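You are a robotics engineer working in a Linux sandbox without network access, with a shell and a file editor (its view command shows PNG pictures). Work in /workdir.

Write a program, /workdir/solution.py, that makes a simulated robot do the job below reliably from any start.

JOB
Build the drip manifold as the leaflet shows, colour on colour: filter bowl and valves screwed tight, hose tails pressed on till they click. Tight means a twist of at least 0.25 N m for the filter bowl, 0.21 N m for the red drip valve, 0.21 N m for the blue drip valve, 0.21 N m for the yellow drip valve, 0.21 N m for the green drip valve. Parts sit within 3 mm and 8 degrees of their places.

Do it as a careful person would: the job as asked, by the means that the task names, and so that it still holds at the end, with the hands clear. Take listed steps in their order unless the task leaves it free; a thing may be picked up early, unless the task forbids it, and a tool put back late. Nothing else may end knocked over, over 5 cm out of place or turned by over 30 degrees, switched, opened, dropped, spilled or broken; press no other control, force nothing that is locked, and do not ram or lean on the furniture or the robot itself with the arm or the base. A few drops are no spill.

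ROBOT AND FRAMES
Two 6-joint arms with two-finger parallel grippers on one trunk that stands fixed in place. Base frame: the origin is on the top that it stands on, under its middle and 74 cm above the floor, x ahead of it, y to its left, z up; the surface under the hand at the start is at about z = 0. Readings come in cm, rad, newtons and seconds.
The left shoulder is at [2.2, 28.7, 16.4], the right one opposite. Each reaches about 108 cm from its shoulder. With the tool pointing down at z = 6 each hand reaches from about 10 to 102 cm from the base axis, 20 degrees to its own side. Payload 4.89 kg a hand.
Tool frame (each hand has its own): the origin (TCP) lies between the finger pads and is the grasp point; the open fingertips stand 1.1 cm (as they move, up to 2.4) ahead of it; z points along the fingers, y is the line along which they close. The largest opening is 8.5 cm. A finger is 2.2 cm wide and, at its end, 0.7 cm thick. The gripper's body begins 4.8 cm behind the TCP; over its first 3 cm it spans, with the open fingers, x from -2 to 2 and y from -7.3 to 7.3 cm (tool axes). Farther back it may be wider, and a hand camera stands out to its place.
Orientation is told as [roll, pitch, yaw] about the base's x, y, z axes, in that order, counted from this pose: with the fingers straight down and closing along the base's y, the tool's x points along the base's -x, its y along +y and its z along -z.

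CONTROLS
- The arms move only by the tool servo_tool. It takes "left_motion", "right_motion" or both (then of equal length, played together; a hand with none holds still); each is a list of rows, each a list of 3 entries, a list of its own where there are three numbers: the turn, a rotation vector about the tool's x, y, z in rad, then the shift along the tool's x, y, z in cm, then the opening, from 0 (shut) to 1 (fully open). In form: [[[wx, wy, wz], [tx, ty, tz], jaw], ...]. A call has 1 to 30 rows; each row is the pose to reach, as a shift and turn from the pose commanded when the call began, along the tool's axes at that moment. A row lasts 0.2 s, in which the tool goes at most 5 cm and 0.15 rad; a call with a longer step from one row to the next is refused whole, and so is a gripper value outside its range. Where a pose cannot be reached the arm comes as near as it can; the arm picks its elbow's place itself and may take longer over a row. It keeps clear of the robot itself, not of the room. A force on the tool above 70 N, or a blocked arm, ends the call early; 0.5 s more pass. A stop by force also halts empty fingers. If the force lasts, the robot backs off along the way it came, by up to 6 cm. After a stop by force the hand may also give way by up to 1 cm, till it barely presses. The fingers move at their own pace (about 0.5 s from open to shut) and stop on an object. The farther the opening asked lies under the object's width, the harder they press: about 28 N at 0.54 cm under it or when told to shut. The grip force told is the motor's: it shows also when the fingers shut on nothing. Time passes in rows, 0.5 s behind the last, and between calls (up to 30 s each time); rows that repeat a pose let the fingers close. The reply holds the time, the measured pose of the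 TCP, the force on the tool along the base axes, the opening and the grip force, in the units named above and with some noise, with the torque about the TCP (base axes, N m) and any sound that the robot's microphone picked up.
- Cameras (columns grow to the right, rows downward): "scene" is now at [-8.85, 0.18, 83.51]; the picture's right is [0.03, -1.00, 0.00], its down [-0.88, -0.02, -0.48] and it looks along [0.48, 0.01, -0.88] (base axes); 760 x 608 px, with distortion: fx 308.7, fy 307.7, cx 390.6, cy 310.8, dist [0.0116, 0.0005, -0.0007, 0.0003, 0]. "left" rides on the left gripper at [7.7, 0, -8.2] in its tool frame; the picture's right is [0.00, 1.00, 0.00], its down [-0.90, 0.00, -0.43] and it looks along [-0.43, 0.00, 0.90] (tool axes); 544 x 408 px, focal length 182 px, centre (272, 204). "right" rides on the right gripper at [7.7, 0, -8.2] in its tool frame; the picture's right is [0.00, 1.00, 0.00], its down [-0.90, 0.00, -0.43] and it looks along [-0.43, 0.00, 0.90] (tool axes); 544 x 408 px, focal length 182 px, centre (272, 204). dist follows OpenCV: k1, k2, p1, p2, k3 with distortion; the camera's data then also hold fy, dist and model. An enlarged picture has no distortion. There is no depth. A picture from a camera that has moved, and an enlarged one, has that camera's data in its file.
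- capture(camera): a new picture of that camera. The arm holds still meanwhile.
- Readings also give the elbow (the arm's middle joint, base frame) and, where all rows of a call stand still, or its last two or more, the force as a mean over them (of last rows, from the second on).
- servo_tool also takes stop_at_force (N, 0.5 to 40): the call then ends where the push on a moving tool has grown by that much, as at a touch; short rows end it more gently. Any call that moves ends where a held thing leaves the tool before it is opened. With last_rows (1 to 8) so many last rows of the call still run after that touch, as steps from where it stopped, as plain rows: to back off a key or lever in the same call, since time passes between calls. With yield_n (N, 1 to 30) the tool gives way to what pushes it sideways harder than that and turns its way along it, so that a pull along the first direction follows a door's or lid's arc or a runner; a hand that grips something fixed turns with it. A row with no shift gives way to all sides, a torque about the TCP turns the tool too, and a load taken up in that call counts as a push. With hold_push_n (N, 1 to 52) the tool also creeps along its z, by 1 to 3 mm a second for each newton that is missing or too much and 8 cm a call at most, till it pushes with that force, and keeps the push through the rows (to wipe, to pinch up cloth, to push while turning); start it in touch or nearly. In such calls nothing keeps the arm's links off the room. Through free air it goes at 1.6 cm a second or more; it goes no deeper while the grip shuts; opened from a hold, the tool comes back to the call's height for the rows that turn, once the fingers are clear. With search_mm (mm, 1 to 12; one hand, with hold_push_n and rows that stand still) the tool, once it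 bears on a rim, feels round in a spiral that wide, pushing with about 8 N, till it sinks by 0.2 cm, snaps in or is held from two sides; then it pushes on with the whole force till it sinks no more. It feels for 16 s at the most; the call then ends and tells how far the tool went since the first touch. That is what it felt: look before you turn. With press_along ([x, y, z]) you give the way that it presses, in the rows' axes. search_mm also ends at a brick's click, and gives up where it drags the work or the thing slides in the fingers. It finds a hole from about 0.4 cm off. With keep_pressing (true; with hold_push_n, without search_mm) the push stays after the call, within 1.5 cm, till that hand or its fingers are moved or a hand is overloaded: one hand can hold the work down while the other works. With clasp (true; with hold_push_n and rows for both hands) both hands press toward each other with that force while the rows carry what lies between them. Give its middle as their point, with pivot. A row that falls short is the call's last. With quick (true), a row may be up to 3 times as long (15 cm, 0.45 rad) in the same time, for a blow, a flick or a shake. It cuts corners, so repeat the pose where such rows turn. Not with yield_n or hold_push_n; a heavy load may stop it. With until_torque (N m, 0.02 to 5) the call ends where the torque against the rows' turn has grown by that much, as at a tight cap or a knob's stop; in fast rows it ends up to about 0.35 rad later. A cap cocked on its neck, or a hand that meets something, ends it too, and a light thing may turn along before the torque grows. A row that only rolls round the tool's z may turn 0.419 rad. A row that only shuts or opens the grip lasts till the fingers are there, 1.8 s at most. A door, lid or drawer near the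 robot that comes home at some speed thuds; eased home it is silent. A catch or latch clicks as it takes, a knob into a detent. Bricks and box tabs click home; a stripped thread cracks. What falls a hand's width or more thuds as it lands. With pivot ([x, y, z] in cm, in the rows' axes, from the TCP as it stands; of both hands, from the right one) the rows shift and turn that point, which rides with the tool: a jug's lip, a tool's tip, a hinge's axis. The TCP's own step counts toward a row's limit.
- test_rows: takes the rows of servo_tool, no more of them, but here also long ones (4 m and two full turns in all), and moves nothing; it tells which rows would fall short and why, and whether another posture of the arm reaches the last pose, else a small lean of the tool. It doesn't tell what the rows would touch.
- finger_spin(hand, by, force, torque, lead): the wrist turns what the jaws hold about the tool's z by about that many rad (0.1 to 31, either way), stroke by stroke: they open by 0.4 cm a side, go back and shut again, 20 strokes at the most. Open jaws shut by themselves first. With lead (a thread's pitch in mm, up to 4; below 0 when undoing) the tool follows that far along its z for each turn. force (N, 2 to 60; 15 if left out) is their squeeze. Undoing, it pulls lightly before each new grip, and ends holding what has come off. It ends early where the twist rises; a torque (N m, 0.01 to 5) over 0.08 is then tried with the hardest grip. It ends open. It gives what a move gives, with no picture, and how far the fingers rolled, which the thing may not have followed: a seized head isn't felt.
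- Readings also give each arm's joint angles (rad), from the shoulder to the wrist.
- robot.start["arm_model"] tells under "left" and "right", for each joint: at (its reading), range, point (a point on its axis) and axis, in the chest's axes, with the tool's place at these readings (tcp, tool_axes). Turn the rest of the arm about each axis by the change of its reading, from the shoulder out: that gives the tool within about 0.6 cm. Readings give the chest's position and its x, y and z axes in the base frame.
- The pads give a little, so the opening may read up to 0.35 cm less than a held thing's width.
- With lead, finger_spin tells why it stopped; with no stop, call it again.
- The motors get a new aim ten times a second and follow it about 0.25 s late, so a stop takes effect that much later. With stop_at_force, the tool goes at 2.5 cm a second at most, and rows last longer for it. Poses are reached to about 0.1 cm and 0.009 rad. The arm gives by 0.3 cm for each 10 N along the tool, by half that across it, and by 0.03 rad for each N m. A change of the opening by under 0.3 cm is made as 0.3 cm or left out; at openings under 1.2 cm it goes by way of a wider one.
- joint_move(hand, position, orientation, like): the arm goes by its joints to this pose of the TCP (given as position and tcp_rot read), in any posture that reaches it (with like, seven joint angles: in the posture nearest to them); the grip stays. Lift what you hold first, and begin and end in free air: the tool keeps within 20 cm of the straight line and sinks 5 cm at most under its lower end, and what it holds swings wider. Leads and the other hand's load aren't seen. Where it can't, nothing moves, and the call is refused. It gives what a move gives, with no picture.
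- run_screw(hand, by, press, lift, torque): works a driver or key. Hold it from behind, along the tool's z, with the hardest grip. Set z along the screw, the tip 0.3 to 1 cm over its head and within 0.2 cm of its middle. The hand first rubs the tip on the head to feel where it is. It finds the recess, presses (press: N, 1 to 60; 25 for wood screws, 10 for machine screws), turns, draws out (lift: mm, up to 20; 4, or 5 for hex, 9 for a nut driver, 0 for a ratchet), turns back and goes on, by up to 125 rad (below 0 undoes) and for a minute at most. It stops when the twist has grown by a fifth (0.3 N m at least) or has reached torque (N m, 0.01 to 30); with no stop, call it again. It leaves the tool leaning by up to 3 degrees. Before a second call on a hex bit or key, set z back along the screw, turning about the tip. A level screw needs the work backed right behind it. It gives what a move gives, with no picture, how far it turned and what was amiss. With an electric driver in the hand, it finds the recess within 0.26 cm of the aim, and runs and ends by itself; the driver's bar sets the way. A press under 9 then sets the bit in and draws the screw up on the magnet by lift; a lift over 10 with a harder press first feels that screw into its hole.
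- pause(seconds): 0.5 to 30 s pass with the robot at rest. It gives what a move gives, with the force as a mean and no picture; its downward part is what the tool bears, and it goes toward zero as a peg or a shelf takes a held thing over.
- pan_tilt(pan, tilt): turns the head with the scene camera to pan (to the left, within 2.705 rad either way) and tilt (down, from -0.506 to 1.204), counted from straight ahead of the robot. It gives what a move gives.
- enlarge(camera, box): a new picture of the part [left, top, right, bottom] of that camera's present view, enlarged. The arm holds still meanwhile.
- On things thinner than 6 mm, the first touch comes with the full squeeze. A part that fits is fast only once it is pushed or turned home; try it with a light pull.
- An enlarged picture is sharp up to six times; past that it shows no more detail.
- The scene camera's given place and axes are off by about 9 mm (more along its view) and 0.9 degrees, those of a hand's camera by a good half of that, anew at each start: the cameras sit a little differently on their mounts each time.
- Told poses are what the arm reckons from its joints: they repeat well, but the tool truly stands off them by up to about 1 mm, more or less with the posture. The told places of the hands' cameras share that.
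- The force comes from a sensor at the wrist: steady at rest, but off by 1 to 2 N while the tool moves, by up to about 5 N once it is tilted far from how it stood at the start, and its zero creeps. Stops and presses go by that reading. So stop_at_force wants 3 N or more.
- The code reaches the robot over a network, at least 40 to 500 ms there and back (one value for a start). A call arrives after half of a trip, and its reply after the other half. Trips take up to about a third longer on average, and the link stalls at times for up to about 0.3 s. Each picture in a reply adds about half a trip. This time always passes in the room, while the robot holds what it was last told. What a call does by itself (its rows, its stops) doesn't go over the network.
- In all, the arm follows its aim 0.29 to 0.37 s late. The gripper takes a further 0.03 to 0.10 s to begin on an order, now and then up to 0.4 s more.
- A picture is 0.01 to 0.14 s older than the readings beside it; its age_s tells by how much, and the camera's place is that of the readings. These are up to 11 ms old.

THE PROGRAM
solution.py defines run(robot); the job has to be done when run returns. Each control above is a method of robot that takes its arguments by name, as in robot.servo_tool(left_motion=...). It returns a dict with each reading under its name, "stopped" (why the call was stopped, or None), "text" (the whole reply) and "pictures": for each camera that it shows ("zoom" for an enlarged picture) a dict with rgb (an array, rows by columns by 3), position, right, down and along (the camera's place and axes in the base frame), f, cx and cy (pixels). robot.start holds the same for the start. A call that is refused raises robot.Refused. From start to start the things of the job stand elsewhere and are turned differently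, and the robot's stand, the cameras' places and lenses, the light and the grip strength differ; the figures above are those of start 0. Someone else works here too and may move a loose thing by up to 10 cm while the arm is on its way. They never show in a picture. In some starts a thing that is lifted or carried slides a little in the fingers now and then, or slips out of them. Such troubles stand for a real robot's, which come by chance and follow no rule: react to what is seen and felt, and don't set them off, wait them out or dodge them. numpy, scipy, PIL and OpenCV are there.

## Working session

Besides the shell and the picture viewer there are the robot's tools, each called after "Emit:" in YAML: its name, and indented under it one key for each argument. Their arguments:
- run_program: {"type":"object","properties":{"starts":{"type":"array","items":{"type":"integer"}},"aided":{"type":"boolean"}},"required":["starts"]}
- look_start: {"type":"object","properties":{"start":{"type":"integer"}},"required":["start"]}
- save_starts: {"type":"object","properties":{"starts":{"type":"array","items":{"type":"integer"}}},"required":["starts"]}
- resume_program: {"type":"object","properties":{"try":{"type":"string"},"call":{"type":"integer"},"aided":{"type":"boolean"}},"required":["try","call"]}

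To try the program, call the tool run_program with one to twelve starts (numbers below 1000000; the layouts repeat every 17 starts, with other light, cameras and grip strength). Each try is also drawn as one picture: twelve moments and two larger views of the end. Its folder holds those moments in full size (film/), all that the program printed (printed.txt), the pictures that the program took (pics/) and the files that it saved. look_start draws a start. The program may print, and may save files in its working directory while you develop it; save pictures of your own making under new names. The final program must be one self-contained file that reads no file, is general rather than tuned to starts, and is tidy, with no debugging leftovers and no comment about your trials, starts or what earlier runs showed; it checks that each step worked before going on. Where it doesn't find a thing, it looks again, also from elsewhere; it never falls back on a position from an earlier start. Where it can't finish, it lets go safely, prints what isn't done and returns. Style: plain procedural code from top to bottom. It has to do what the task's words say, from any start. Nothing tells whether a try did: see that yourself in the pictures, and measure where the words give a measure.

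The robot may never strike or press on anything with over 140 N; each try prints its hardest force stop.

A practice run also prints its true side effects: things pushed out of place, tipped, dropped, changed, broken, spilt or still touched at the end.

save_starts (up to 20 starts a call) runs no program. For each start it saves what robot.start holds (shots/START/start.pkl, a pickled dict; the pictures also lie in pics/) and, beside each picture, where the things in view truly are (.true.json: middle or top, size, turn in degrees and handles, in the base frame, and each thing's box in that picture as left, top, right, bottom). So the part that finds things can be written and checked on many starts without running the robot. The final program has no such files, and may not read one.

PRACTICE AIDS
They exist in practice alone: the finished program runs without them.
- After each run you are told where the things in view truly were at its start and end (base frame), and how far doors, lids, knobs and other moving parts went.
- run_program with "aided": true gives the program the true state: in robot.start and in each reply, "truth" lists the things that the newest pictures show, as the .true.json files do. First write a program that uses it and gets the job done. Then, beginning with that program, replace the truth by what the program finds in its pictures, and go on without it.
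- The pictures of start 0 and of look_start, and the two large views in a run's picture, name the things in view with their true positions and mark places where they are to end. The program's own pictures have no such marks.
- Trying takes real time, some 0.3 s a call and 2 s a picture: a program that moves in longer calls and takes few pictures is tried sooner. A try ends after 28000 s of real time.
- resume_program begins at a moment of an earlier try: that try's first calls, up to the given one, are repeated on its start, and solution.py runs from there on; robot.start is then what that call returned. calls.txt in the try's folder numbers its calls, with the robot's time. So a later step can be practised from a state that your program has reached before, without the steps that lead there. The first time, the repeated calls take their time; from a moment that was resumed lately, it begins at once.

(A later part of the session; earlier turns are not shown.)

```bash
cd /workdir; grep -n "LOCATE\|Setback\|PLAN_\|TAKE_STOCK" runs/032_start136/log.txt | grep -B4 -A8 Setback | cut -c1-200; echo; grep -n "LOCATE\|Setback\|PLAN_\|TAKE_STOCK" runs/032_start142/log.txt | grep -B4 -A8 Setback | cut -c1-200; echo; grep -n "LOCATE\|Setback\|PLAN_\|TAKE_STOCK\|CHECK_GRIP\|PICK" runs/032_start144/log.txt | grep -B8 -A12 "slipped" | cut -c1-220; cat dev/t9.py; ls shots
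```

```text
555:[456 737.1] PLAN_GRASP slant 0 w 3.2 cost 0.0 at [ 35.73 -34.05   4.18] lean [ 0. -0.  0.] twist 0.43 cpu 0.4
651:[540 890.5] TAKE_STOCK bva0.81 rva0.84 gta0.85 yta0.85 bta0.87 rta0.86 cpu 0.1
652:[540 890.5] LOCATE blue valve mid [45.65 13.88  2.91] tilt 0.4 like 0.81 ERR [ 0.05 -0.32  0.01] ttilt 0 cpu 1.6
654:[541 890.5] PLAN_GRASP slant 0 w 3.2 cost 0.7 at [45.65 13.88  3.28] lean [-0.01 -0.    0.  ] twist 0.53 cpu 0.3
667:[553 911.4] PRINT Setback: the fingers missed it
683:[568 931.9] TAKE_STOCK bva0.91 rva0.84 gta0.85 yta0.85 bta0.87 rta0.86 cpu 0.1
690:[574 940.3] TAKE_STOCK bva0.84 rva0.84 gta0.85 yta0.85 bta0.87 rta0.86 cpu 0.1
691:[574 940.3] LOCATE blue valve mid [44.01  4.16  2.91] tilt 0.0 like 0.84 ERR [ 0.01 -0.24  0.01] ttilt 0 cpu 2.5
693:[575 940.3] PLAN_GRASP slant 0.17 w 3.2 cost 7.5 at [44.29  4.23  3.26] lean [-0.04  0.16  0.  ] twist -0.38 cpu 0.4
768:[639 1054.9] TAKE_STOCK rva0.83 gta0.85 yta0.85 bta0.87 rta0.86 cpu 0.0
769:[639 1054.9] LOCATE red valve mid [ 52.61 -47.62   1.48] tilt 96.9 like 0.83 ERR [-0.09 -0.12  0.08] ttilt 97 cpu 0.6
771:[640 1054.9] PLAN_GRASP slant 1.1 w 3.2 cost 4.0 at [ 52.02 -47.76   2.73] lean [-0.14  0.57  0.  ] twist -2.65 cpu 0.3
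789:[655 1079.2] PLAN_SET_DOWN at [ 54.21 -48.5    2.58] lean [0.34 0.85 0.  ] part tilt 0.17 cpu 1.1

648:[535 790.3] PLAN_GRASP slant 0 w 3.2 cost 0.1 at [ 59.   -18.48   3.35] lean [ 0. -0.  0.] twist -0.72 cpu 0.4
733:[609 909.2] TAKE_STOCK bva0.84 rva0.96 gta0.92 yta0.91 bta0.90 rta0.92 cpu 0.1
734:[609 909.2] LOCATE blue valve mid [46.01  1.    2.89] tilt 0.0 like 0.84 ERR [ 0.11  0.1  -0.01] ttilt 0 cpu 0.6
736:[610 909.2] PLAN_GRASP slant 0 w 3.2 cost 0.0 at [46.01  1.    3.26] lean [ 0. -0.  0.] twist 0.18 cpu 0.3
746:[619 923.0] PRINT Setback: the fingers missed it
762:[634 940.0] TAKE_STOCK bva0.82 rva0.91 gta0.92 yta0.91 bta0.90 rta0.93 cpu 0.2
775:[646 953.8] TAKE_STOCK bva0.88 rva0.92 gta0.92 yta0.91 bta0.90 rta0.93 cpu 0.2
776:[646 953.8] LOCATE blue valve mid [47.    5.98  2.93] tilt 0.3 like 0.88 ERR [0.1  0.08 0.03] ttilt 0 cpu 3.2
778:[647 953.8] PLAN_GRASP slant 0 w 3.2 cost 1.4 at [47.    5.98  3.3 ] lean [-0.01 -0.    0.  ] twist -0.47 cpu 0.4
860:[718 1069.5] TAKE_STOCK rva0.88 gta0.92 yta0.91 bta0.90 rta0.90 cpu 0.1
861:[718 1069.5] LOCATE red valve mid [ 46.49 -10.9    3.8 ] tilt 0.0 like 0.88 ERR [-0.01  0.1   0.  ] ttilt 0 cpu 0.7
863:[719 1069.5] PLAN_GRASP slant 0 w 3.2 cost 0.3 at [ 46.49 -10.9    4.17] lean [ 0. -0.  0.] twist 1.17 cpu 0.3
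952:[796 1196.0] TAKE_STOCK gta0.88 yta0.91 bta0.90 rta0.78 cpu 0.1

975:[807 1181.3] PLAN_SET_DOWN at [ 54.53 -39.65   2.65] lean [0.18 0.43 0.  ] part tilt 0.28 cpu 0.6
994:[825 1207.7] TAKE_STOCK yta0.91 bta0.86 rta0.91 gta0.89 cpu 0.3
1001:[831 1214.5] TAKE_STOCK yta0.91 bta0.86 rta0.91 gta0.89 cpu 0.0
1002:[831 1214.5] LOCATE green tail mid [ 50.81 -37.84   1.41] tilt 90.0 like 0.89 ERR [-0.09  0.16 -0.09] ttilt 90 cpu 2.0
1004:[832 1214.5] PLAN_GRASP slant 1.57 w 2.88 cost 5.6 at [ 51.7  -38.17   2.76] lean [-0. -0.  0.] twist -0.15 cpu 0.3
1014:[841 1227.8] PICK inhand [-1.56 -0.    1.25] [ 1.  0. -0.] cpu 0.4
1016:[842 1227.8] CHECK_GRIP green tail mid [ 50.77 -37.87   4.45] tilt 90.4 like 0.51 ERR [-0.03  0.03 -0.05] ttilt 92 inhand [-1.51  0.03  1.26] [1. 0. 0.] best 0.58 cpu 0.2
1018:[843 1227.8] PLAN_SET_DOWN at [ 57.   -36.04   2.71] lean [0. 0. 0.] part tilt 1.57 cpu 0.9
1021:[845 1232.5] PRINT Setback: it slipped out of the fingers
1037:[860 1249.9] TAKE_STOCK yta0.91 bta0.88 rta0.91 gta0.87 cpu 0.4
1044:[866 1256.4] TAKE_STOCK yta0.91 bta0.88 rta0.91 gta0.89 cpu 0.0
1045:[866 1256.4] LOCATE green tail mid [ 56.38 -36.67   1.37] tilt 90.0 like 0.89 ERR [-0.02  0.13 -0.13] ttilt 90 cpu 1.3
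1047:[867 1256.4] PLAN_GRASP slant 1.1 w 2.88 cost 3.6 at [ 56.72 -36.67   2.57] lean [-0.   -0.47  0.  ] twist 0.18 cpu 0.3
1060:[879 1272.5] PICK inhand [-1.4  -0.02  2.06] [ 0.89  0.01 -0.45] cpu 0.4
1062:[880 1272.5] CHECK_GRIP green tail mid [ 56.4  -36.61   4.33] tilt 89.9 like 0.40 ERR [ 0.    0.09 -0.07] ttilt 90 inhand [-1.41  0.03  2.07] [ 0.89  0.01 -0.45] best 0.40 cpu 0.3
1064:[881 1272.5] PLAN_SET_DOWN at [ 56.84 -36.93   2.58] lean [0.67 0.65 0.  ] part tilt 0.17 cpu 1.3
1076:[892 1292.7] TAKE_STOCK yta0.91 bta0.88 rta0.91 gta0.88 cpu 0.0
1077:[892 1292.7] LOCATE green tail mid [ 56.46 -36.43   2.47] tilt 0.0 like 0.88 ERR [-0.04  0.07 -0.03] ttilt 0 cpu 0.6
1079:[893 1292.7] PLAN_GRASP slant 0 w 2.88 cost 0.0 at [ 56.46 -36.43   3.27] lean [ 0. -0.  0.] twist -0.12 cpu 0.4
1089:[902 1306.0] PICK inhand [ 0.07 -0.02  3.27] [-0.    0.01 -1.  ] cpu 0.5
1096:[907 1311.0] CHECK_GRIP green tail mid [29.17  2.02 19.8 ] tilt 0.3 like 0.79 ERR [-0.03  0.12  0.  ] ttilt 0 inhand [0.09 0.   3.27] [ 0.    0.01 -1.  ] best 0.79 cpu 0.1
# offline planner test on the scans of run 009
from lib import *
import lib
FIX=pickle.load(open('dev/fix9.pkl','rb')); ims=[]; lab=[]
start=pickle.load(open('shots/0/start.pkl','rb'))
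lib.reachable=lambda poses: all(np.linalg.norm(backed(p,24.2)['origin'][:2]-state.bases[state.hand])>25.4 for p in poses)
def setpose(p,gap):
    h=state.hand; state.readings[h+'_position']=p['origin']; state.readings[h+'_tcp_rot']=Rotation.from_matrix(p['axes']@DOWN).as_euler('xyz'); state.readings[h+'_finger_gap']=gap
try: W=pickle.load(open('dev/w10.pkl','rb'))
except Exception: W={}
for s in [int(a) for a in sys.argv[1:]] or S9:
    begin(SimpleNamespace(start=start)); t0=time.time()
    if s not in W:
        P=load(s,'009')[:12]; V=[make_view(p,FIX[s,p['cam']]) for p in P]; state.board=FIX[s,'board']; state.leaflet=detect_leaflet(V)
        state.loose=[dict(solid(k,c,-50*UP,np.eye(3)),likeness=0) for k,c,_ in steps()]; take_stock(V); state.bare=bare_table(V); T=truths(P); out=[]
        for p in state.loose:
            sh=[v for v in V if in_picture(v,middle(p))]; p.update(refined(p,sh,True))
            t=min([t for t in T if kc(t['name'])==name_of(p)],key=lambda t:np.linalg.norm(middle(p)-t['centre'])); e=np.linalg.norm(middle(p)-t['centre']); dt=np.degrees(angle_between(UP,p['axes'][:,2]))-t['tilt']
            if e>0.3 or abs(dt)>4: out.append((name_of(p),round(e,2),round(dt)))
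            if p['kind']=='valve':
                p['lever']=lever_direction(p,sh)
                if t['tilt']<3: out.append('L%d'%((np.degrees(np.arctan2(p['lever'][1],p['lever'][0]))-t['yaw']+90+180)%360-180))
        print(s,round(time.time()-t0),out); W[s]=(state.board,state.leaflet,state.loose,state.bare); pickle.dump(W,open('dev/w10.pkl','wb'))
    state.board,state.leaflet,loose,state.bare=pickle.loads(pickle.dumps(W[s])); state.loose=list(loose); out=[]; t0=time.time()
    im=cv2.applyColorMap(np.uint8(np.clip(height_map()*20,0,255)),cv2.COLORMAP_VIRIDIS)[...,::-1].copy()
    for step,p in zip(steps(),loose):
        state.hand='left' if p['origin'][1]>18 else 'right'; txt=p['colour'][0]+p['kind'][0]
        for k in range(4):
            try:
                g=plan_grasp(p,wall_grasps if p["kind"]=="seal" else grasps); txt+=f" {g['slant']}w{g['width']}/{np.linalg.norm(attitude(g['pose'])[0]):.2f}/c{g['cost']:.1f}"
                state.loose=[o for o in state.loose if o is not p]; setpose(g['pose'],g['width']); state.held=relative(g['pose'],solid(*name_of(p),p['origin'],p['axes']))
                if held_slant()<END_ON: plan_placing(place_of(step,HEIGHTS[step[0]][1])); break
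                d=plan_set_down(); p=compose(d,state.held); txt+=f" ->({middle(p)[0]:.0f},{middle(p)[1]:.0f},t{angle_between(p['axes'][:,2],UP):.2f})"
                if p['axes'][2,2]>0.9: p=solid(*name_of(p),p['origin']*(1,1,0),np.eye(3))
                state.loose.append(p); state.held=None
                a,b=(tuple(int(v) for v in cells(x))[::-1] for x in (d['origin'],backed(d,15)['origin'])); cv2.circle(im,a,5,(255,0,0),-1); cv2.line(im,a,b,(255,0,0),2)
            except Setback as e: txt+=' FAIL '+str(e); break
        state.held=None; state.board['mounted'].append(step)
        if k or g['cost']>1 or 'FAIL' in txt: out.append(txt)
    print(s,s%17,round(time.time()-t0),' | '.join(out),flush=True); ims.append(im[::-1,::-1]); lab.append(s)
sheet(ims,'a',3,(600,375),lab)
0
1
10
11
12
13
14
15
16
2
3
4
5
6
7
8
9
```

```bash
cd /workdir; cat src/a_shapes.py src/b_edges.py | head -440
```

```text
"""Builds the drip manifold: screen, seal, bowl, washers, valves, hose tails.

Lengths are in cm, angles in rad. Every part is a solid of revolution whose pose is
found by fitting its outline and its colours to the pictures of the hand cameras.
"""
from functools import lru_cache
from types import SimpleNamespace

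import cv2
import numpy as np
from scipy.spatial.transform import Rotation

# ---------------------------------------------------------------- geometry

UP = np.array([0.0, 0.0, 1.0])
DOWN = np.diag([-1.0, 1.0, -1.0])
COLOURS = ("green", "yellow", "blue", "red")


def turn(vector):
    return Rotation.from_rotvec(vector).as_matrix()


def unit(vector):
    return vector / (np.linalg.norm(vector, axis=-1, keepdims=True) + 1e-12)


def angle_between(a, b):
    return float(np.arccos(np.clip(a @ b, -1, 1)))


def swing(a, b):
    """Rotation vector of the shortest turn from direction a to direction b."""
    return unit(np.cross(a, b) + [1e-9, 0, 0]) * angle_between(a, b)


def grid(xs, ys, zs):
    return np.stack(np.meshgrid(xs, ys, zs, indexing="ij"), -1).reshape(-1, 3).astype(float)


def span(low, high, step):
    return np.linspace(low, high, int(np.ceil((high - low) / step)) + 1)


def circle(radius, z, count):
    angles = np.arange(count) * 2 * np.pi / count
    return np.c_[radius * np.cos(angles), radius * np.sin(angles), np.full(count, z)]


def lathe(*corners):
    """Solid of revolution from its section: (radius, height, paint up to the next corner)."""
    profile = np.array([c[:2] for c in corners], float)
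    paints = [c[2] for c in corners]
    sides = np.roll(profile, -1, 0) - profile
    lengths = np.hypot(*sides.T)
    normals = np.c_[sides[:, 1], -sides[:, 0]] / lengths[:, None]
    points, facing, areas, point_paints = [], [], [], []
    for corner, side, length, normal, paint in zip(profile, sides, lengths, normals, paints):
        rings = int(np.ceil(length / 0.5))
        for share in (np.arange(rings) + 0.5) / rings:
            radius, z = corner + share * side
            count = max(4, int(14 * radius))
            points.append(circle(radius, z, count))
            facing.append(circle(normal[0], normal[1], count))
            areas += [2 * np.pi * radius * length / rings / count] * count
            point_paints += [paint] * count
    section = np.zeros((1000, 400), np.uint8)
    cv2.fillPoly(section, [np.int32(np.round(100 * profile + [0, 100]))], 1)
    return dict(profile=profile, paints=paints, sides=sides, lengths=lengths, normals=normals,
                points=np.vstack(points), facing=np.vstack(facing), areas=np.array(areas),
                point_paints=np.array(point_paints), radius=profile[:, 0].max(),
                height=profile[:, 1].max(), section=cv2.erode(section, np.ones((3, 3), np.uint8)))


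def rubber_ring(inner, outer, height=0.36, bevel=0.06):
    corners = ((inner, bevel), (inner + bevel, 0), (outer - bevel, 0), (outer, bevel),
               (outer, height - bevel), (outer - bevel, height), (inner + bevel, height), (inner, height - bevel))
    return lathe(*((radius, z, "own") for radius, z in corners))


# The paint "own" stands for the colour of the part; "" is a face of no certain look.
SHAPES = {
    "screen": lathe((1.04, 0, "white"), (1.3, 0, "white"), (1.4, 0.1, "white"), (1.4, 0.65, "white"),
                    (1.32, 0.65, "mesh"), (1.32, 4.95, "white"), (1.4, 4.95, "white"),
                    (1.4, 5.5, "white"), (1.3, 5.6, "white"), (1.04, 5.6, "")),
    "seal": rubber_ring(2.19, 2.8),
    "bowl": lathe((2.2, 0, "black"), (2.72, 0, "black"), (2.72, 2.18, "black"), (2.57, 2.3, "black"),
                  (2.56, 5.67, "black"), (2.42, 6.32, "black"), (1.5, 6.8, "black"), (0, 6.8, ""),
                  (0, 6.3, ""), (2.2, 5.7, "")),
    "washer": rubber_ring(1.065, 1.63),
    "valve": lathe((1.13, 0, "own"), (1.6, 0, "own"), (1.6, 1.8, "black"), (1.2, 2.22, "black"),
                   (1.19, 3.77, "black"), (1.35, 3.84, "black"), (1.35, 4.01, "black"),
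                   (0.8, 4.01, "grey"), (0.8, 5.56, "grey"), (0.65, 5.8, "grey"), (0.44, 5.8, ""),
                   (0.44, 1.6, ""), (1.13, 1.6, "")),
    "tail": lathe((0.85, 0, "own"), (1.44, 0, "own"), (1.44, 2.15, "grey"), (1.29, 2.77, "grey"),
                  (0.57, 3.17, "grey"), (0.57, 5.0, "grey"), (0.39, 5.0, ""), (0.39, 2.2, ""),
                  (0.85, 2.2, "")),
    "port": lathe((0, 5.8, ""), (1.6, 5.8, ""), (1.6, 6.24, "own"), (1.05, 6.24, "grey"),
                  (1.05, 7.53, "grey"), (0.91, 7.88, "grey"), (0, 7.88, "")),
    "head": lathe((1.43, 5.5, ""), (2.7, 5.5, ""), (2.7, 6.2, ""), (2.1, 6.2, "grey"),
                  (2.1, 7.52, "grey"), (2.05, 7.64, "grey"), (1.55, 7.64, "grey"), (1.43, 7.49, "")),
    "gauge": lathe((0, 7.22, ""), (1.72, 7.22, ""), (1.72, 7.23, "white"), (0, 7.23, "")),
}
RINGS = ("seal", "washer")
REVERSIBLE = (*RINGS, "screen")
LEVER_Z = 3.0

# The board, in its own frame: the origin is on the table under its middle.
BOARD_HALF = (8.0, 13.5)
BOARD_TOP, PIPE_TOP = 2.12, 5.6
PORTS = [np.array([-3.39, y, 0.0]) for y in (-9.9, -3.3, 3.3, 9.9)]
HEAD = np.array([4.61, 6.6, 0.0])
GAUGE = np.array([4.61, -5.5, 0.0])
PATCH_X, PATCH_HALF = (-7.8, -6.38), 2.41
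# The leaflet, in its own frame: the origin is the middle of its lower edge.
LEAFLET_HALF, LEAFLET_DEPTH, LEAFLET_FOOT = 21.0, 19.3, 0.45
LEAFLET_RISE = np.array([14.85, 0.0, 25.75])


def solid(kind, colour, origin, axes):
    return dict(kind=kind, colour=colour, origin=np.array(origin, float), axes=axes)


def to_world(thing, points):
    return thing["origin"] + np.asarray(points) @ thing["axes"].T


def to_local(thing, points):
    return (np.asarray(points) - thing["origin"]) @ thing["axes"]


def compose(frame, thing):
    """A thing given in the frame, told in the base frame."""
    return dict(thing, origin=to_world(frame, thing["origin"]), axes=frame["axes"] @ thing["axes"])


def relative(frame, thing):
    """A thing given in the base frame, told in the frame."""
    return dict(thing, origin=to_local(frame, thing["origin"]), axes=frame["axes"].T @ thing["axes"])


def name_of(part):
    return part["kind"], part["colour"]


def skin(part):
    return to_world(part, SHAPES[part["kind"]]["points"])


def middle(part):
    return to_world(part, UP * SHAPES[part["kind"]]["height"] / 2)


def moved(thing, shift, rotation=np.zeros(3), pivot=np.zeros(3)):
    matrix = turn(rotation)
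    return dict(thing, origin=pivot + shift + matrix @ (thing["origin"] - pivot), axes=matrix @ thing["axes"])


def inside(part, points):
    """Which points lie in the material of the part."""
    local = to_local(part, points)
    rows = np.clip(np.round(100 * local[..., 2] + 100), 0, 999).astype(int)
    columns = np.clip(np.round(100 * np.hypot(local[..., 0], local[..., 1])), 0, 399).astype(int)
    return SHAPES[part["kind"]]["section"][rows, columns] > 0


def hidden(points, eye, parts):
    """Which points the parts hide from the eye."""
    steps = 0.1 + 0.06 * np.arange(36) + 0.006 * np.arange(36) ** 2
    rays = points[:, None] + unit(eye - points)[:, None] * steps[:, None]
    covered = np.zeros(len(points), bool)
    for part in parts:
        covered |= inside(part, rays).any(1)
    return covered


def outline(part, eye):
    """Points and tangents of the part's edges as the eye sees them."""
    shape = SHAPES[part["kind"]]
    local_eye = to_local(part, eye)
    distance, bearing = np.hypot(*local_eye[:2]) + 1e-9, np.arctan2(local_eye[1], local_eye[0])
    points, tangents = [np.zeros((0, 3))], [np.zeros((0, 3))]
    for i, (radius, z) in enumerate(shape["profile"]):
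        paints, side, normal = [shape["paints"][i - 1], shape["paints"][i]], shape["sides"][i], shape["normals"][i]
        if radius > 0 and any(paints):
            ring = circle(1, 0, int(24 * radius))
            sight = np.c_[ring @ local_eye - radius, np.full(len(ring), local_eye[2] - z)]
            facing = sight @ shape["normals"][[i - 1, i]].T / np.linalg.norm(local_eye)
            rim = (facing.prod(1) < 0) & (shape["normals"][i - 1] @ side < 0)
            seam = (facing * shape["lengths"][[i - 1, i]] > 0.07).all(1) & (paints[0] != paints[1])
            points.append(ring[rim | seam] * radius + z * UP)
            tangents.append(np.cross(UP, ring[rim | seam]))
        if paints[1] and normal[0] > 0.01:
            cosine = (normal @ (radius, z) - normal[1] * local_eye[2]) / (normal[0] * distance)
            count = int(shape["lengths"][i] / 0.25) if abs(cosine) < 1 else 0
            for sign in (-1, 1) if count else ():
                angle = bearing + sign * np.arccos(cosine)
                plane = np.array([[np.cos(angle), np.sin(angle), 0], UP])
                points.append(((radius, z) + np.outer((np.arange(count) + 0.5) / count, side)) @ plane)
                tangents.append(np.tile(unit(side) @ plane, (count, 1)))
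    points, tangents = to_world(part, np.vstack(points)), np.vstack(tangents) @ part["axes"].T
    seen = ~hidden(points, eye, [part, *part.get("beside", [])])
    return points[seen], tangents[seen]


def surface(part, eye):
    """Points, paints and apparent areas of the part's faces as the eye sees them."""
    shape = SHAPES[part["kind"]]
    points = skin(part)
    cosines = (shape["facing"] @ part["axes"].T * unit(eye - points)).sum(1)
    seen = np.flatnonzero((cosines > 0.1) & (shape["point_paints"] != ""))
    seen = seen[~hidden(points[seen], eye, [part, *part.get("beside", [])])]
    paints = np.where(shape["point_paints"] == "own", str(part["colour"]), shape["point_paints"])
    return points[seen], paints[seen], (shape["areas"] * cosines)[seen]


def polyline(thing, corners, step):
    """Points and tangents along straight edges given in the thing's frame."""
    corners = to_world(thing, corners)
    points, tangents = [], []
    for a, b in zip(corners[:-1], corners[1:]):
        count = int(np.linalg.norm(b - a) / step)
        points += [a + (b - a) * (k + 0.5) / count for k in range(count)]
        tangents += [unit(b - a)] * count
    return np.array(points), np.array(tangents)


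def fittings(board):
    """The ports, the filter head and the gauge of the board, and the parts mounted so far."""
    places = [("port", colour, port) for colour, port in zip(board["colours"], PORTS)]
    places += [("head", None, HEAD), ("gauge", None, GAUGE), *board["mounted"]]
    return [solid(kind, colour, to_world(board, place), board["axes"]) for kind, colour, place in places]


def board_outline(board, eye):
    solids = fittings(board)
    pieces = [outline(one, eye) for one in solids]
    for port in PORTS:
        corners = [(PATCH_X[i], port[1] + j * PATCH_HALF, BOARD_TOP)
                   for i, j in ((0, -1), (0, 1), (1, 1), (1, -1), (0, -1))]
        pieces.append(polyline(board, corners, 0.45))
    points, tangents = (np.vstack(column) for column in zip(*pieces))
    seen = ~hidden(points, eye, solids)
    return points[seen], tangents[seen]


def leaflet_outline(leaflet, eye):
    side = np.array([0, LEAFLET_HALF, 0])
    return polyline(leaflet, [side + 0.6 * LEAFLET_RISE, side, -side, -side + 0.6 * LEAFLET_RISE], 0.5)


# ---------------------------------------------------------------- pictures

def ramp(values, zero, one):
    return np.clip((values - zero) / (one - zero), 0, 1)


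def paint_maps(rgb):
    """For each paint, how well each pixel suits it (0 to 1)."""
    hue, saturation, value = cv2.split(cv2.cvtColor(rgb, cv2.COLOR_RGB2HSV))
    hue = (hue + 60) % 360 - 60
    maps = {}
    for paint, hues, least in (("red", (-25, -15, 14, 20), 0.38 + 0.2 * ramp(hue, 6, 15)),
                               ("orange", (7, 12, 24, 29), 0.6),
                               ("yellow", (27, 33, 52, 60), 0.62 - 0.14 * ramp(hue, 36, 44)),
                               ("green", (52, 68, 155, 175), 0.39),
                               ("blue", (185, 205, 270, 300), 0.22 - 0.08 * ramp(hue, 222, 235))):
        maps[paint] = (ramp(hue, *hues[:2]) * ramp(hue, hues[3], hues[2])
                       * ramp(saturation - least, -0.06, 0.06) * ramp(saturation * value, 10, 20))
    maps["table"] = ramp(hue, 45, 60) * ramp(hue, 190, 170) * ramp(saturation, 0.1, 0.18)
    not_table = 1 - maps["table"]
    pale = ramp(saturation, 0.3, 0.18) * not_table
    maps["black"] = ramp(value, 115, 65) * ramp(saturation * value, 40, 20) * not_table
    maps["grey"] = pale * ramp(value, 55, 85)
    maps["white"] = pale * ramp(value, 120, 180)
    maps["paper"] = ramp(saturation, 0.38, 0.29) * ramp(value, 85, 115) * not_table
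    return maps


def direction_map(rgb):
    """The doubled direction across the edges, as a vector that is short where there are none."""
    dx, dy = cv2.Sobel(rgb, -1, 1, 0) / 8, cv2.Sobel(rgb, -1, 0, 1) / 8
    xx, xy, yy = (cv2.GaussianBlur(product.sum(2), (0, 0), 1.5) for product in (dx * dx, dx * dy, dy * dy))
    return np.dstack([xx - yy, 2 * xy]) / (xx + yy + 12)[..., None]


def make_view(picture, fix):
    """A picture with its camera; fix is the camera's shift and turn on its mount."""
    view = dict(told_axes=np.array([picture["right"], picture["down"], picture["along"]]).T,
                told_eye=np.array(picture["position"], float), f=picture["f"],
                centre=np.array([picture["cx"], picture["cy"]]) - 0.5,
                rgb=cv2.GaussianBlur(np.asarray(picture["rgb"], np.float32), (0, 0), 0.8))
    view.update(paint=paint_maps(view["rgb"]), direction=direction_map(view["rgb"]),
                free=np.pad(np.ones(np.subtract(view["rgb"].shape[:2], 6), np.uint8), 3))
    return corrected(view, fix)


def corrected(view, fix):
    return dict(view, eye=view["told_eye"] + view["told_axes"] @ fix[:3], axes=view["told_axes"] @ turn(fix[3:]))


def project(view, points):
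    local = (points - view["eye"]) @ view["axes"]
    return view["f"] * local[..., :2] / np.maximum(local[..., 2:], 0.1) + view["centre"]


def in_picture(view, points):
    """Which points the view shows; the gripper covers some of it."""
    return sample(view["free"], np.atleast_2d(project(view, points))).reshape(np.shape(points)[:-1]) > 0


def blanked(view, image, point_sets):
    """The image without the parts of the view that the point sets take up."""
    image = image.copy()
    for points in point_sets:
        points = points[(points - view["eye"]) @ view["axes"][:, 2] > 1]
        if len(points):
            cv2.fillConvexPoly(image, cv2.convexHull(np.int32(project(view, points))), 0)
    return image


def sample(image, pixels, border=cv2.BORDER_CONSTANT):
    """The image's values at a list or a table of pixels."""
    table = np.clip(pixels, -9999, 9999).astype(np.float32).reshape(len(pixels), -1, 2)
    values = cv2.remap(image, table, None, cv2.INTER_LINEAR, borderMode=border)
    return values.reshape(pixels.shape[:-1] + image.shape[2:])


def match_edges(view, points, tangents, reach):
    """Looks across an outline for the picture's edges, up to reach cm away.

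    Returns the points in view, the directions in which they are measured, how far each
    lies off its edge and whether an edge was found at all.
    """
    shown = in_picture(view, points)
    points, tangents = points[shown], tangents[shown]
    if not len(points):
        return points, points, np.zeros(0), np.zeros(0, bool)
    normals = unit(np.cross(tangents, points - view["eye"]))
    pixels = project(view, points)
    along = unit(project(view, points + 0.01 * tangents) - pixels)
    across = np.c_[-along[:, 1], along[:, 0]]
    scale = ((project(view, points + 0.01 * normals) - pixels) * across).sum(1) / 0.01
    width = max(2.0, np.round(reach * np.median(np.abs(scale))))
    steps = np.arange(-width - 1, width + 1.1, 0.5)
    lines = pixels[:, None] + across[:, None] * steps[:, None]
    strips = sum(sample(view["rgb"], lines + k * along[:, None], cv2.BORDER_REPLICATE) for k in (-1.5, 0, 1.5)) / 3
    slopes = np.linalg.norm(strips[:, 2:] - strips[:, :-2], axis=2)
    before, here, after = slopes[:, :-2], slopes[:, 1:-1], slopes[:, 2:]
    peaks = (here >= before) & (here >= after) & (here > 4)
    best = (peaks * np.sqrt(here) * np.exp(-(steps[2:-2] / width) ** 2)).argmax(1)
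    before, here, after = (values[np.arange(len(best)), best] for values in (before, here, after))
    offsets = steps[best + 2] + np.clip(0.25 * (before - after) / np.minimum(before - 2 * here + after, -1e-6), -1, 1)
    return points, normals, -offsets / scale, peaks.any(1)


def robust_step(jacobian, errors, tolerance, gone, freedom):
    """The step that lessens the errors, outliers aside, while gone + step keeps near freedom."""
    step, stiffness = np.zeros(len(freedom)), np.asarray(freedom, float) ** -2
    for _ in range(8):
        weights = 0.1 / (tolerance ** 2 + (errors + jacobian @ step) ** 2)
        step = -np.linalg.solve(jacobian.T @ (jacobian * weights[:, None]) + np.diag(stiffness),
                                jacobian.T @ (weights * errors) + gone * stiffness)
    return step


def edge_equations(view, thing, edges_of, reach, pivot):
    """Errors of a thing's outline in a view, and how they change with its shift and turn."""
    points, normals, errors, found = match_edges(view, *edges_of(thing, view["eye"]), reach)
    return np.c_[normals, np.cross(points - pivot, normals)][found], errors[found]


def fit(thing, edges_of, views, freedom, reaches, pivot, frame=np.eye(3)):
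    """Moves a thing till its outline lies on the edges in the views.

    freedom tells how far it may shift along and turn about the axes of the frame.
    """
    gone, basis = np.zeros(6), np.kron(np.eye(2), frame)
    for reach in reaches:
        jacobians, errors = zip(*(edge_equations(view, thing, edges_of, reach, pivot) for view in views))
        step = robust_step(np.vstack(jacobians) @ basis, np.concatenate(errors), reach / 4, gone, freedom)
        thing = moved(thing, frame @ step[:3], frame @ step[3:], pivot)
        gone, pivot = gone + step, pivot + frame @ step[:3]
    return thing


def alignments(view, points, tangents, shifts):
    """For each shift and each point of an outline, how well it runs along an edge of the picture."""
    u, v = unit(project(view, points + 0.01 * tangents) - project(view, points)).T
    directions = sample(view["direction"], project(view, points + shifts[:, None]))
    return (directions * np.c_[v * v - u * u, -2 * u * v]).sum(2)


def edge_support(view, points, tangents):
    """The share of an outline, as far as it is in view, that lies on edges of the picture."""
    if not len(points) or in_picture(view, points).sum() < 10:
        return 0.0
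    aligned = alignments(view, points, tangents, np.zeros((1, 3)))[0, in_picture(view, points)]
    points, _, errors, found = match_edges(view, points, tangents, 0.2)
    tolerances = np.hypot(0.06, 1.5 * np.linalg.norm(points - view["eye"], axis=1) / view["f"])
    return float(np.mean(found * np.exp(-0.5 * (errors / tolerances) ** 2) * ramp(aligned, -0.2, 0.4)))


def calibrate(board, views):
    """Fits the board and the camera's place on its mount to views from several sides."""
    shifts = grid(span(-3, 3, 0.25), span(-3, 3, 0.25), span(-2.4, 2.4, 0.4))
    wanted = []
    for view in views:
        edges = board_outline(board, view["eye"])
        wanted.append(shifts[np.concatenate([alignments(view, *edges, some).sum(1) for some in np.array_split(shifts, 25)]).argmax()])
    causes = np.vstack([np.c_[np.diag([1, 1, 0]), -view["axes"], np.zeros((3, 3))] for view in views])
    step = np.linalg.lstsq(causes, np.concatenate(wanted), rcond=None)[0]
    gone, freedom = np.zeros(9), [3, 3, 0.1, 0.6, 0.6, 0.9, 0.012, 0.012, 0.012]
    for reach in (0.8, 0.6, 0.6, 0.4, 0.4, 0.3, 0.3, 0.2, 0.2, 0.15, 0.15, 0.15):
        gone += step
        board = moved(board, np.r_[step[:2], 0], step[2] * UP, board["origin"])
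        views = [corrected(view, gone[3:]) for view in views]
        jacobians, errors = [], []
        for view in views:
            jacobian, error = edge_equations(view, board, board_outline, reach, view["eye"])
            normals, moments = jacobian[:, :3], jacobian[:, 3:]
            about_board = moments + np.cross(view["eye"] - board["origin"], normals)
            jacobians.append(np.c_[normals[:, :2], about_board[:, 2], -normals @ view["axes"], -moments @ view["axes"]])
            errors.append(error)
        step = robust_step(np.vstack(jacobians), np.concatenate(errors), reach / 4, gone, freedom)
    return board, gone[3:], min(edge_support(view, *board_outline(board, view["eye"])) for view in views)
```

```bash
cd /workdir; cat src/c_find.py; cat dev/rbuild.py; cat dev/r4.py; cat dev/stress.py
```

```text
# ---------------------------------------------------------------- finding things

FLAT = [2, 2, 1e-4, 1e-6, 1e-6, 0.1]
TABLE_X, TABLE_Y, CELL = (4, 76), (-72, 72), 0.4
RING_TILTS, TALL_TILTS = (0, 0.4, 0.8, 1.2), (0, 1.69, 0.3, 1.15, 2.2, np.pi)
# The shares of a face that must show its paint for no likeness and for full likeness.
PAINT_SHARES = {"grey": (0.2, 0.75), "orange": (0.05, 0.6), "white": (0.05, 0.5)}
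# What some paints look like in deep shade; such pixels count for a third.
IN_SHADE = {"blue": "black", "grey": "black", "white": "grey"}
SURE, LIKELY, UNLIKE = 0.7, 0.5, 0.3


def from_above(view, image, z):
    """The image laid onto the level plane at height z, and the places of its cells."""
    xs, ys = np.arange(*TABLE_X, CELL), np.arange(*TABLE_Y, CELL)
    places = grid(xs, ys, [z]).reshape(len(xs), len(ys), 3)
    return sample(image, project(view, places)), places


def best_flat_pose(views, marks, yaws):
    """The pose on the table at which the marks (paints, weight, points at one height) add up most."""
    layers = []
    for paints, weight, points in marks:
        layer = sum(from_above(view, 2 * sum(view["paint"][paint] for paint in paints) - 1, points[0][2])[0]
                    for view in views)
        layers.append((cv2.GaussianBlur(np.clip(layer, -1, 1), (0, 0), 1) * weight / len(points), points))
    best = (-np.inf, None, None)
    for yaw in yaws:
        axes, total = turn(yaw * UP), 0
        for layer, points in layers:
            for cells in np.round(points @ axes.T / CELL).astype(int):
                total = total + np.roll(layer, -cells[:2], (0, 1))
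        if total.max() > best[0]:
            cell = np.array(np.unravel_index(total.argmax(), total.shape))
            best = (total.max(), np.r_[cell * CELL + (TABLE_X[0], TABLE_Y[0]), 0], axes)
    return best[0] / len(marks), dict(origin=best[1], axes=best[2])


def patch_points(port):
    return grid([np.mean(PATCH_X)], port[1] + np.array([-1.6, 0, 1.6]), [BOARD_TOP])


def detect_board(views, mounted):
    """The board's pose and the colours of its ports, or None."""
    marks = [(COLOURS, 1, np.vstack([patch_points(port) for port in PORTS])),
             (COLOURS, 1, np.vstack([port + circle(1.35, 6.24, 4) for port in PORTS])),
             (["white"], 0.25, np.array([GAUGE + 7.23 * UP]))]
    guesses = [(*best_flat_pose([view], marks, np.arange(-np.pi, np.pi, np.pi / 45)), view) for view in views]
    _, board, view = max(guesses, key=lambda guess: guess[0])
    colours = [max(COLOURS, key=lambda colour: sample(view["paint"][colour], pixels).sum())
               for pixels in (project(view, to_world(board, patch_points(port))) for port in PORTS)]
    board = dict(board, colours=colours, mounted=mounted)
    board = fit(board, board_outline, [view], FLAT, (0.6, 0.5, 0.4, 0.3), board["origin"])
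    return board if len(set(colours)) == 4 and edge_support(view, *board_outline(board, view["eye"])) > 0.3 else None


def detect_leaflet(views):
    """The leaflet's pose, from the pale margin along its edges, or None."""
    guesses, ys = [(1.2, None)], np.linspace(-20, 20, 11)
    for paints in (["paper"], ["grey"], ["white"]):
        marks = [(paints, 1, grid([0.3], ys, [1])), (paints, -1, grid([-0.8], ys, [0]))]
        for rise in (0.07 * LEAFLET_RISE, 0.2 * LEAFLET_RISE):
            marks += [(paints, sign, rise + grid([0], [-y, y], [0])) for sign, y in ((1, 20.4), (-1, 21.8))]
        leaflet = moved(best_flat_pose(views, marks, np.arange(-0.8, 0.8, 0.025))[1], LEAFLET_FOOT * UP)
        leaflet = fit(leaflet, leaflet_outline, views, FLAT, (0.8, 0.6, 0.4, 0.3), leaflet["origin"])
        sides = [polyline(leaflet, [(0, y, 0), (0, y, 0) + 0.3 * LEAFLET_RISE], 0.5) for y in (-LEAFLET_HALF, LEAFLET_HALF)]
        guesses.append((sum(max(edge_support(view, *side) * in_picture(view, side[0]).mean() for view in views)
                            for side in sides), leaflet))
    return max(guesses, key=lambda guess: guess[0])[1]


def shift_scores(view, part, shifts):
    """For each shift of the part, how well its paints and its outline suit the view."""
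    points, paints, areas = surface(part, view["eye"])
    scores = 0.2 * alignments(view, *outline(part, view["eye"]), shifts).sum(1)
    for paint in set(paints) & set(view["paint"]):
        chosen = paints == paint
        values = sample(view["paint"][paint], project(view, points[chosen] + shifts[:, None]))
        scores += (2 * values - 1) @ areas[chosen] * (1 if paint in ("black", "grey") else 2)
    return scores


def likeness(view, part):
    """How much the view looks like the part at its pose (0 to 1)."""
    points, paints, areas = surface(part, view["eye"])
    result = edge_support(view, *outline(part, view["eye"]))
    for paint in set(paints) & set(view["paint"]):
        chosen = paints == paint
        pixels, shown = project(view, points[chosen]), areas[chosen] * in_picture(view, points[chosen])
        suits = np.maximum(sample(view["paint"][paint], pixels), sample(view["paint"][IN_SHADE.get(paint, paint)], pixels) / 3)
        result *= float(ramp((suits @ shown + 0.15) / (shown.sum() + 0.2), *PAINT_SHARES.get(paint, (0.05, 0.4))))
    return result


def rated(part, views):
    """The part with its likeness in the two views that show it best."""
    values = sorted(likeness(view, part) if in_picture(view, middle(part)) else 0 for view in views)
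    return dict(part, likeness=float(np.mean(values[-2:])))


def seeds(view, kind, colour, scenery):
    """Places at which the view shows a spot of the colour, with their strengths."""
    layer, places = from_above(view, blanked(view, view["paint"][colour] * view["free"], scenery), 2)
    blur = 0.8 * SHAPES[kind]["radius"] / CELL
    spots = cv2.GaussianBlur(layer, (0, 0), blur) - cv2.GaussianBlur(layer, (0, 0), 2.5 * blur)
    peaks = (spots == cv2.dilate(spots, np.ones((7, 7), np.uint8))) & (spots > 0.02)
    return [(strength, place, view) for strength, place in zip(spots[peaks], places[peaks])]


def explain(place, view, views, kind, colour, tilt):
    """The best pose, at about that tilt, of a part that shows its colour at a place in the view."""
    shape, sight = SHAPES[kind], (view["eye"] - place) / (view["eye"] - place)[2]
    steps = np.linspace(-1, 1, 13) * max(1.3, 0.8 * shape["radius"])
    shifts, guesses = grid(steps, steps, [0]), []
    for hinge in circle(tilt, 0, max(1, round(24 * np.sin(tilt)))):
        part = solid(kind, colour, place, turn(hinge))
        part["origin"][2] += 0.6 - skin(part)[:, 2].min()
        points, paints, areas = surface(part, view["eye"])
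        if colour in paints and not (kind == "screen" and part["axes"][:, 2] @ (UP + unit(place)) < 0):
            spot = np.average(points[paints == colour], 0, areas[paints == colour])
            part = moved(part, place + sight * (spot[2] - place[2]) - spot)
            scores = shift_scores(view, part, shifts)
            guesses.append((scores.max(), moved(part, shifts[scores.argmax()])))
    best = dict(likeness=0)
    for score, part in sorted(guesses, key=lambda guess: -guess[0])[:2]:
        showing = [other for other in views if in_picture(other, middle(part))]
        if score < 0 or len(showing) < 2:
            continue
        sight = view["eye"] - middle(part)
        shifts = np.outer(np.arange(-0.8, 7.5, 0.2), sight / sight[2])
        part = moved(part, shifts[sum(np.maximum(shift_scores(other, part, shifts), 0) for other in showing).argmax()])
        part = fit(part, outline, showing, [1, 1, 1, 0.2, 0.2, 0.2], (0.5, 0.4, 0.3, 0.25, 0.2, 0.2), middle(part))
        best = max(best, rated(part, views), key=lambda one: one["likeness"])
    return best


def refined(part, views, thorough=False):
    """A loose part fitted anew; if thorough, other tilts and places close by are tried too."""
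    guesses, centre = [part], middle(part)
    if thorough:
        shifts = grid(*[span(-1.2, 1.2, 0.3)] * 3)
        for tilt in np.vstack([(0, 0, 0), (np.pi, 0, 0), circle(0.25, 0, 5)]) @ part["axes"].T:
            guess = moved(part, 0, tilt, centre)
            guesses.append(moved(guess, shifts[sum(shift_scores(view, guess, shifts) for view in views).argmax()]))
    reaches = (0.5, 0.4, 0.3, 0.2, 0.15, 0.15)
    part = max((rated(fit(guess, outline, views, [1, 1, 1, 0.2, 0.2, 0.2], reaches, centre), views)
                for guess in guesses), key=lambda one: one["likeness"])
    if part["kind"] in REVERSIBLE and part["axes"][2, 2] < -0.2:
        part = moved(part, 0, np.pi * part["axes"][:, 0], middle(part))
    if angle_between(part["axes"][:, 2], UP) > 0.3:
        return part
    upright = moved(part, 0, swing(part["axes"][:, 2], UP), middle(part))
    upright = rated(fit(upright, outline, views, [1, 1, 1, 1e-6, 1e-6, 1e-6], reaches[2:], middle(part)), views)
    return upright if upright["likeness"] > part["likeness"] - 0.08 else part


def lever_direction(valve, views):
    """The way that the valve's lever points, from where its colour shows beside the black body."""
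    def evidence(direction):
        knob = to_world(valve, np.vstack([direction * radius + np.cross(UP, direction) * aside + LEVER_Z * UP
                                          for radius in (1.45, 1.7) for aside in (-0.35, 0, 0.35)]))
        total = 0
        for view in views:
            onward = to_local(valve, knob[:, None] + unit(knob - view["eye"])[:, None] * span(0, 5, 0.1)[:, None])
            before_nut = ((np.hypot(onward[..., 0], onward[..., 1]) < 1.7) & (np.abs(onward[..., 2] - 0.9) < 1)).any(1)
            shown = in_picture(view, knob) & ~hidden(knob, view["eye"], [valve])
            total += (sample(view["paint"][valve["colour"]], project(view, knob)) - np.where(before_nut, 1, 0.4)) @ shown
        return total
    return valve["axes"] @ max(circle(1, 0, 36), key=evidence)


def overlap(a, b):
    return np.linalg.norm(skin(a).mean(0) - skin(b).mean(0)) < 0.6 + max(SHAPES[one["kind"]]["radius"] for one in (a, b))


def detect_parts(views, wanted, scenery, known):
    """The poses of the wanted (kind, colour) parts that two of the views show, known solids aside."""
    found = []
    spots = {name: sorted((seed for view in views for seed in seeds(view, *name, scenery)),
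                          key=lambda seed: -seed[0])[:(2 + wanted.count(name)) * len(views)] for name in wanted}
    for stage in range(len(TALL_TILTS)):
        for (kind, colour), candidates in spots.items():
            tilts = RING_TILTS if colour == "orange" else TALL_TILTS
            for _, place, view in candidates if stage < len(tilts) else ():
                sure = [part for part in found if part["likeness"] > SURE and part["colour"] == colour]
                if sum(part["kind"] == kind for part in sure) >= wanted.count((kind, colour)):
                    break
                sight = unit(view["eye"] - place)
                if any(np.linalg.norm(np.cross(middle(part) - place, sight)) < 2.6 for part in sure):
                    continue
                part = explain(place, view, views, kind, colour, tilts[stage])
                rivals = known + [other for other in found if other["likeness"] > part["likeness"]]
                if part["likeness"] > LIKELY and can_rest(part) and not any(overlap(part, other) for other in rivals):
                    found = [other for other in found if not overlap(part, other)] + [part]
    found.sort(key=lambda part: -part["likeness"])
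    return [part for name in spots
            for part in [one for one in found if (one["kind"], one["colour"]) == name][:wanted.count(name)]]


def scenery_of(board, leaflet):
    """Point sets whose colours are no loose parts."""
    sets = [to_world(board, grid(PATCH_X, port[1] + np.array([-2.6, 2.6]), [BOARD_TOP - 0.3, BOARD_TOP + 0.3]))
            for port in PORTS]
    sets += [to_world(one, SHAPES[one["kind"]]["points"] * (1.1, 1.1, 1)) for one in fittings(board)]
    if leaflet:
        ys = span(-LEAFLET_HALF, LEAFLET_HALF, 4)
        sets.append(to_world(leaflet, np.vstack([grid([0], ys, [0]) + share * LEAFLET_RISE for share in span(0, 1, 0.1)])))
    return sets


# usage: rbuild.py RUN CALL script.py LIMIT : solution.py = program + debug + state at CALL + script (defines go())
import sys,pickle,zlib,base64,os
run,call,script,limit=sys.argv[1:5]; call=int(call)
os.system(f'/workdir/dev/build.sh {limit}')
S=pickle.load(open(f'/workdir/runs/{run}/snaps.pkl','rb')); k=max(n for n in S if n<=call); s=S[k]
P=[p for p in pickle.load(open(f'/workdir/runs/{run}/pics.pkl','rb')) if k<p['n']<=call]
if P: p=P[-1]; s.update(board=p['board'],loose=p['loose'],held=p['held'],hand=p['cam'])
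open('/workdir/solution.py','a').write(f'''
import zlib,base64
_S={base64.b64encode(zlib.compress(pickle.dumps(s)))!r}
{open(script).read()}
def _run(robot):
    vars(state).update(_pk.loads(zlib.decompress(base64.b64decode(_S)))); state.robot=robot; state.readings={{}}; state.bumps=[]
    command('pause',seconds=0.5); state.gaps[state.hand]=0 if state.held else reading('finger_gap')
    go()
''')
def go():
    for step in steps()[len(state.board['mounted']):END]:
        state.tried,state.bumps,state.placed=[],[],False
        _print(attempt(mount,step,7))
_servo = servo
def servo(rows, **options):
    if state.held and _D.get('drop') and _sys._getframe(2).f_code.co_name == 'travel':
        _D['drop'] = False
        k = int(_D['rng'].integers(0, len(rows))); gap = reading('finger_gap') + 0.6
        rows = rows[:k] + [[r[0], r[1], gap / 8.5] for r in (rows + rows[-1:] * 3)[k:k + 3]]
        command('servo_tool', **{f'{state.hand}_motion': rows}); dbg('DROPPED at', tool_pose()['origin'], 'row', k)
        return _servo(still_rows(1, 0))
    return _servo(rows, **options)
def _run(robot):
    begin(robot); _D['rng'] = np.random.default_rng(int(abs(robot.start['left_position'][0]) * 1000) + SEED)
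    for hand in SIDES: use(hand)
    if not any(attempt(get_bearings, places, 1) for places in SURVEYS * 2): _print('no bearings'); return
    failed = []; out = []
    for step in steps():
        if any(f[2][:2] == step[2][:2] and f[0] == 'valve' for f in failed): continue
        print(f"Mounting the {step[1]} {step[0]}.")
        state.tried, state.bumps, state.placed = [], [], False
        _D['drop'] = d = _D['rng'].random() < PDROP * (0.3 if step[0] in RINGS else 1); _D['setbacks'] = 0
        ok = attempt(mount, step, 5); out.append(f"{step[1][0]}{step[0][:2]}{'D' * d}{_D['setbacks']}{'' if ok else '-FAIL'}"); _D['out'] = out
        if not ok:
            failed.append(step); _D['drop'] = False; attempt(withdraw, None, 2)
            same = [p for p in state.loose if name_of(p) == step[:2]]
            if same and not state.placed:
                worst = _D.get('located') if any(p is _D.get('located') for p in same) and all(p['likeness'] for p in same) else min(same, key=lambda p: p['likeness'])
                state.loose = [p for p in state.loose if p is not worst]
_wrap('locate', lambda r, *a: _D.update(located=r))
_run2 = run
def run(robot):
    _run2(robot); _print(*_D.get('out', []))
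```

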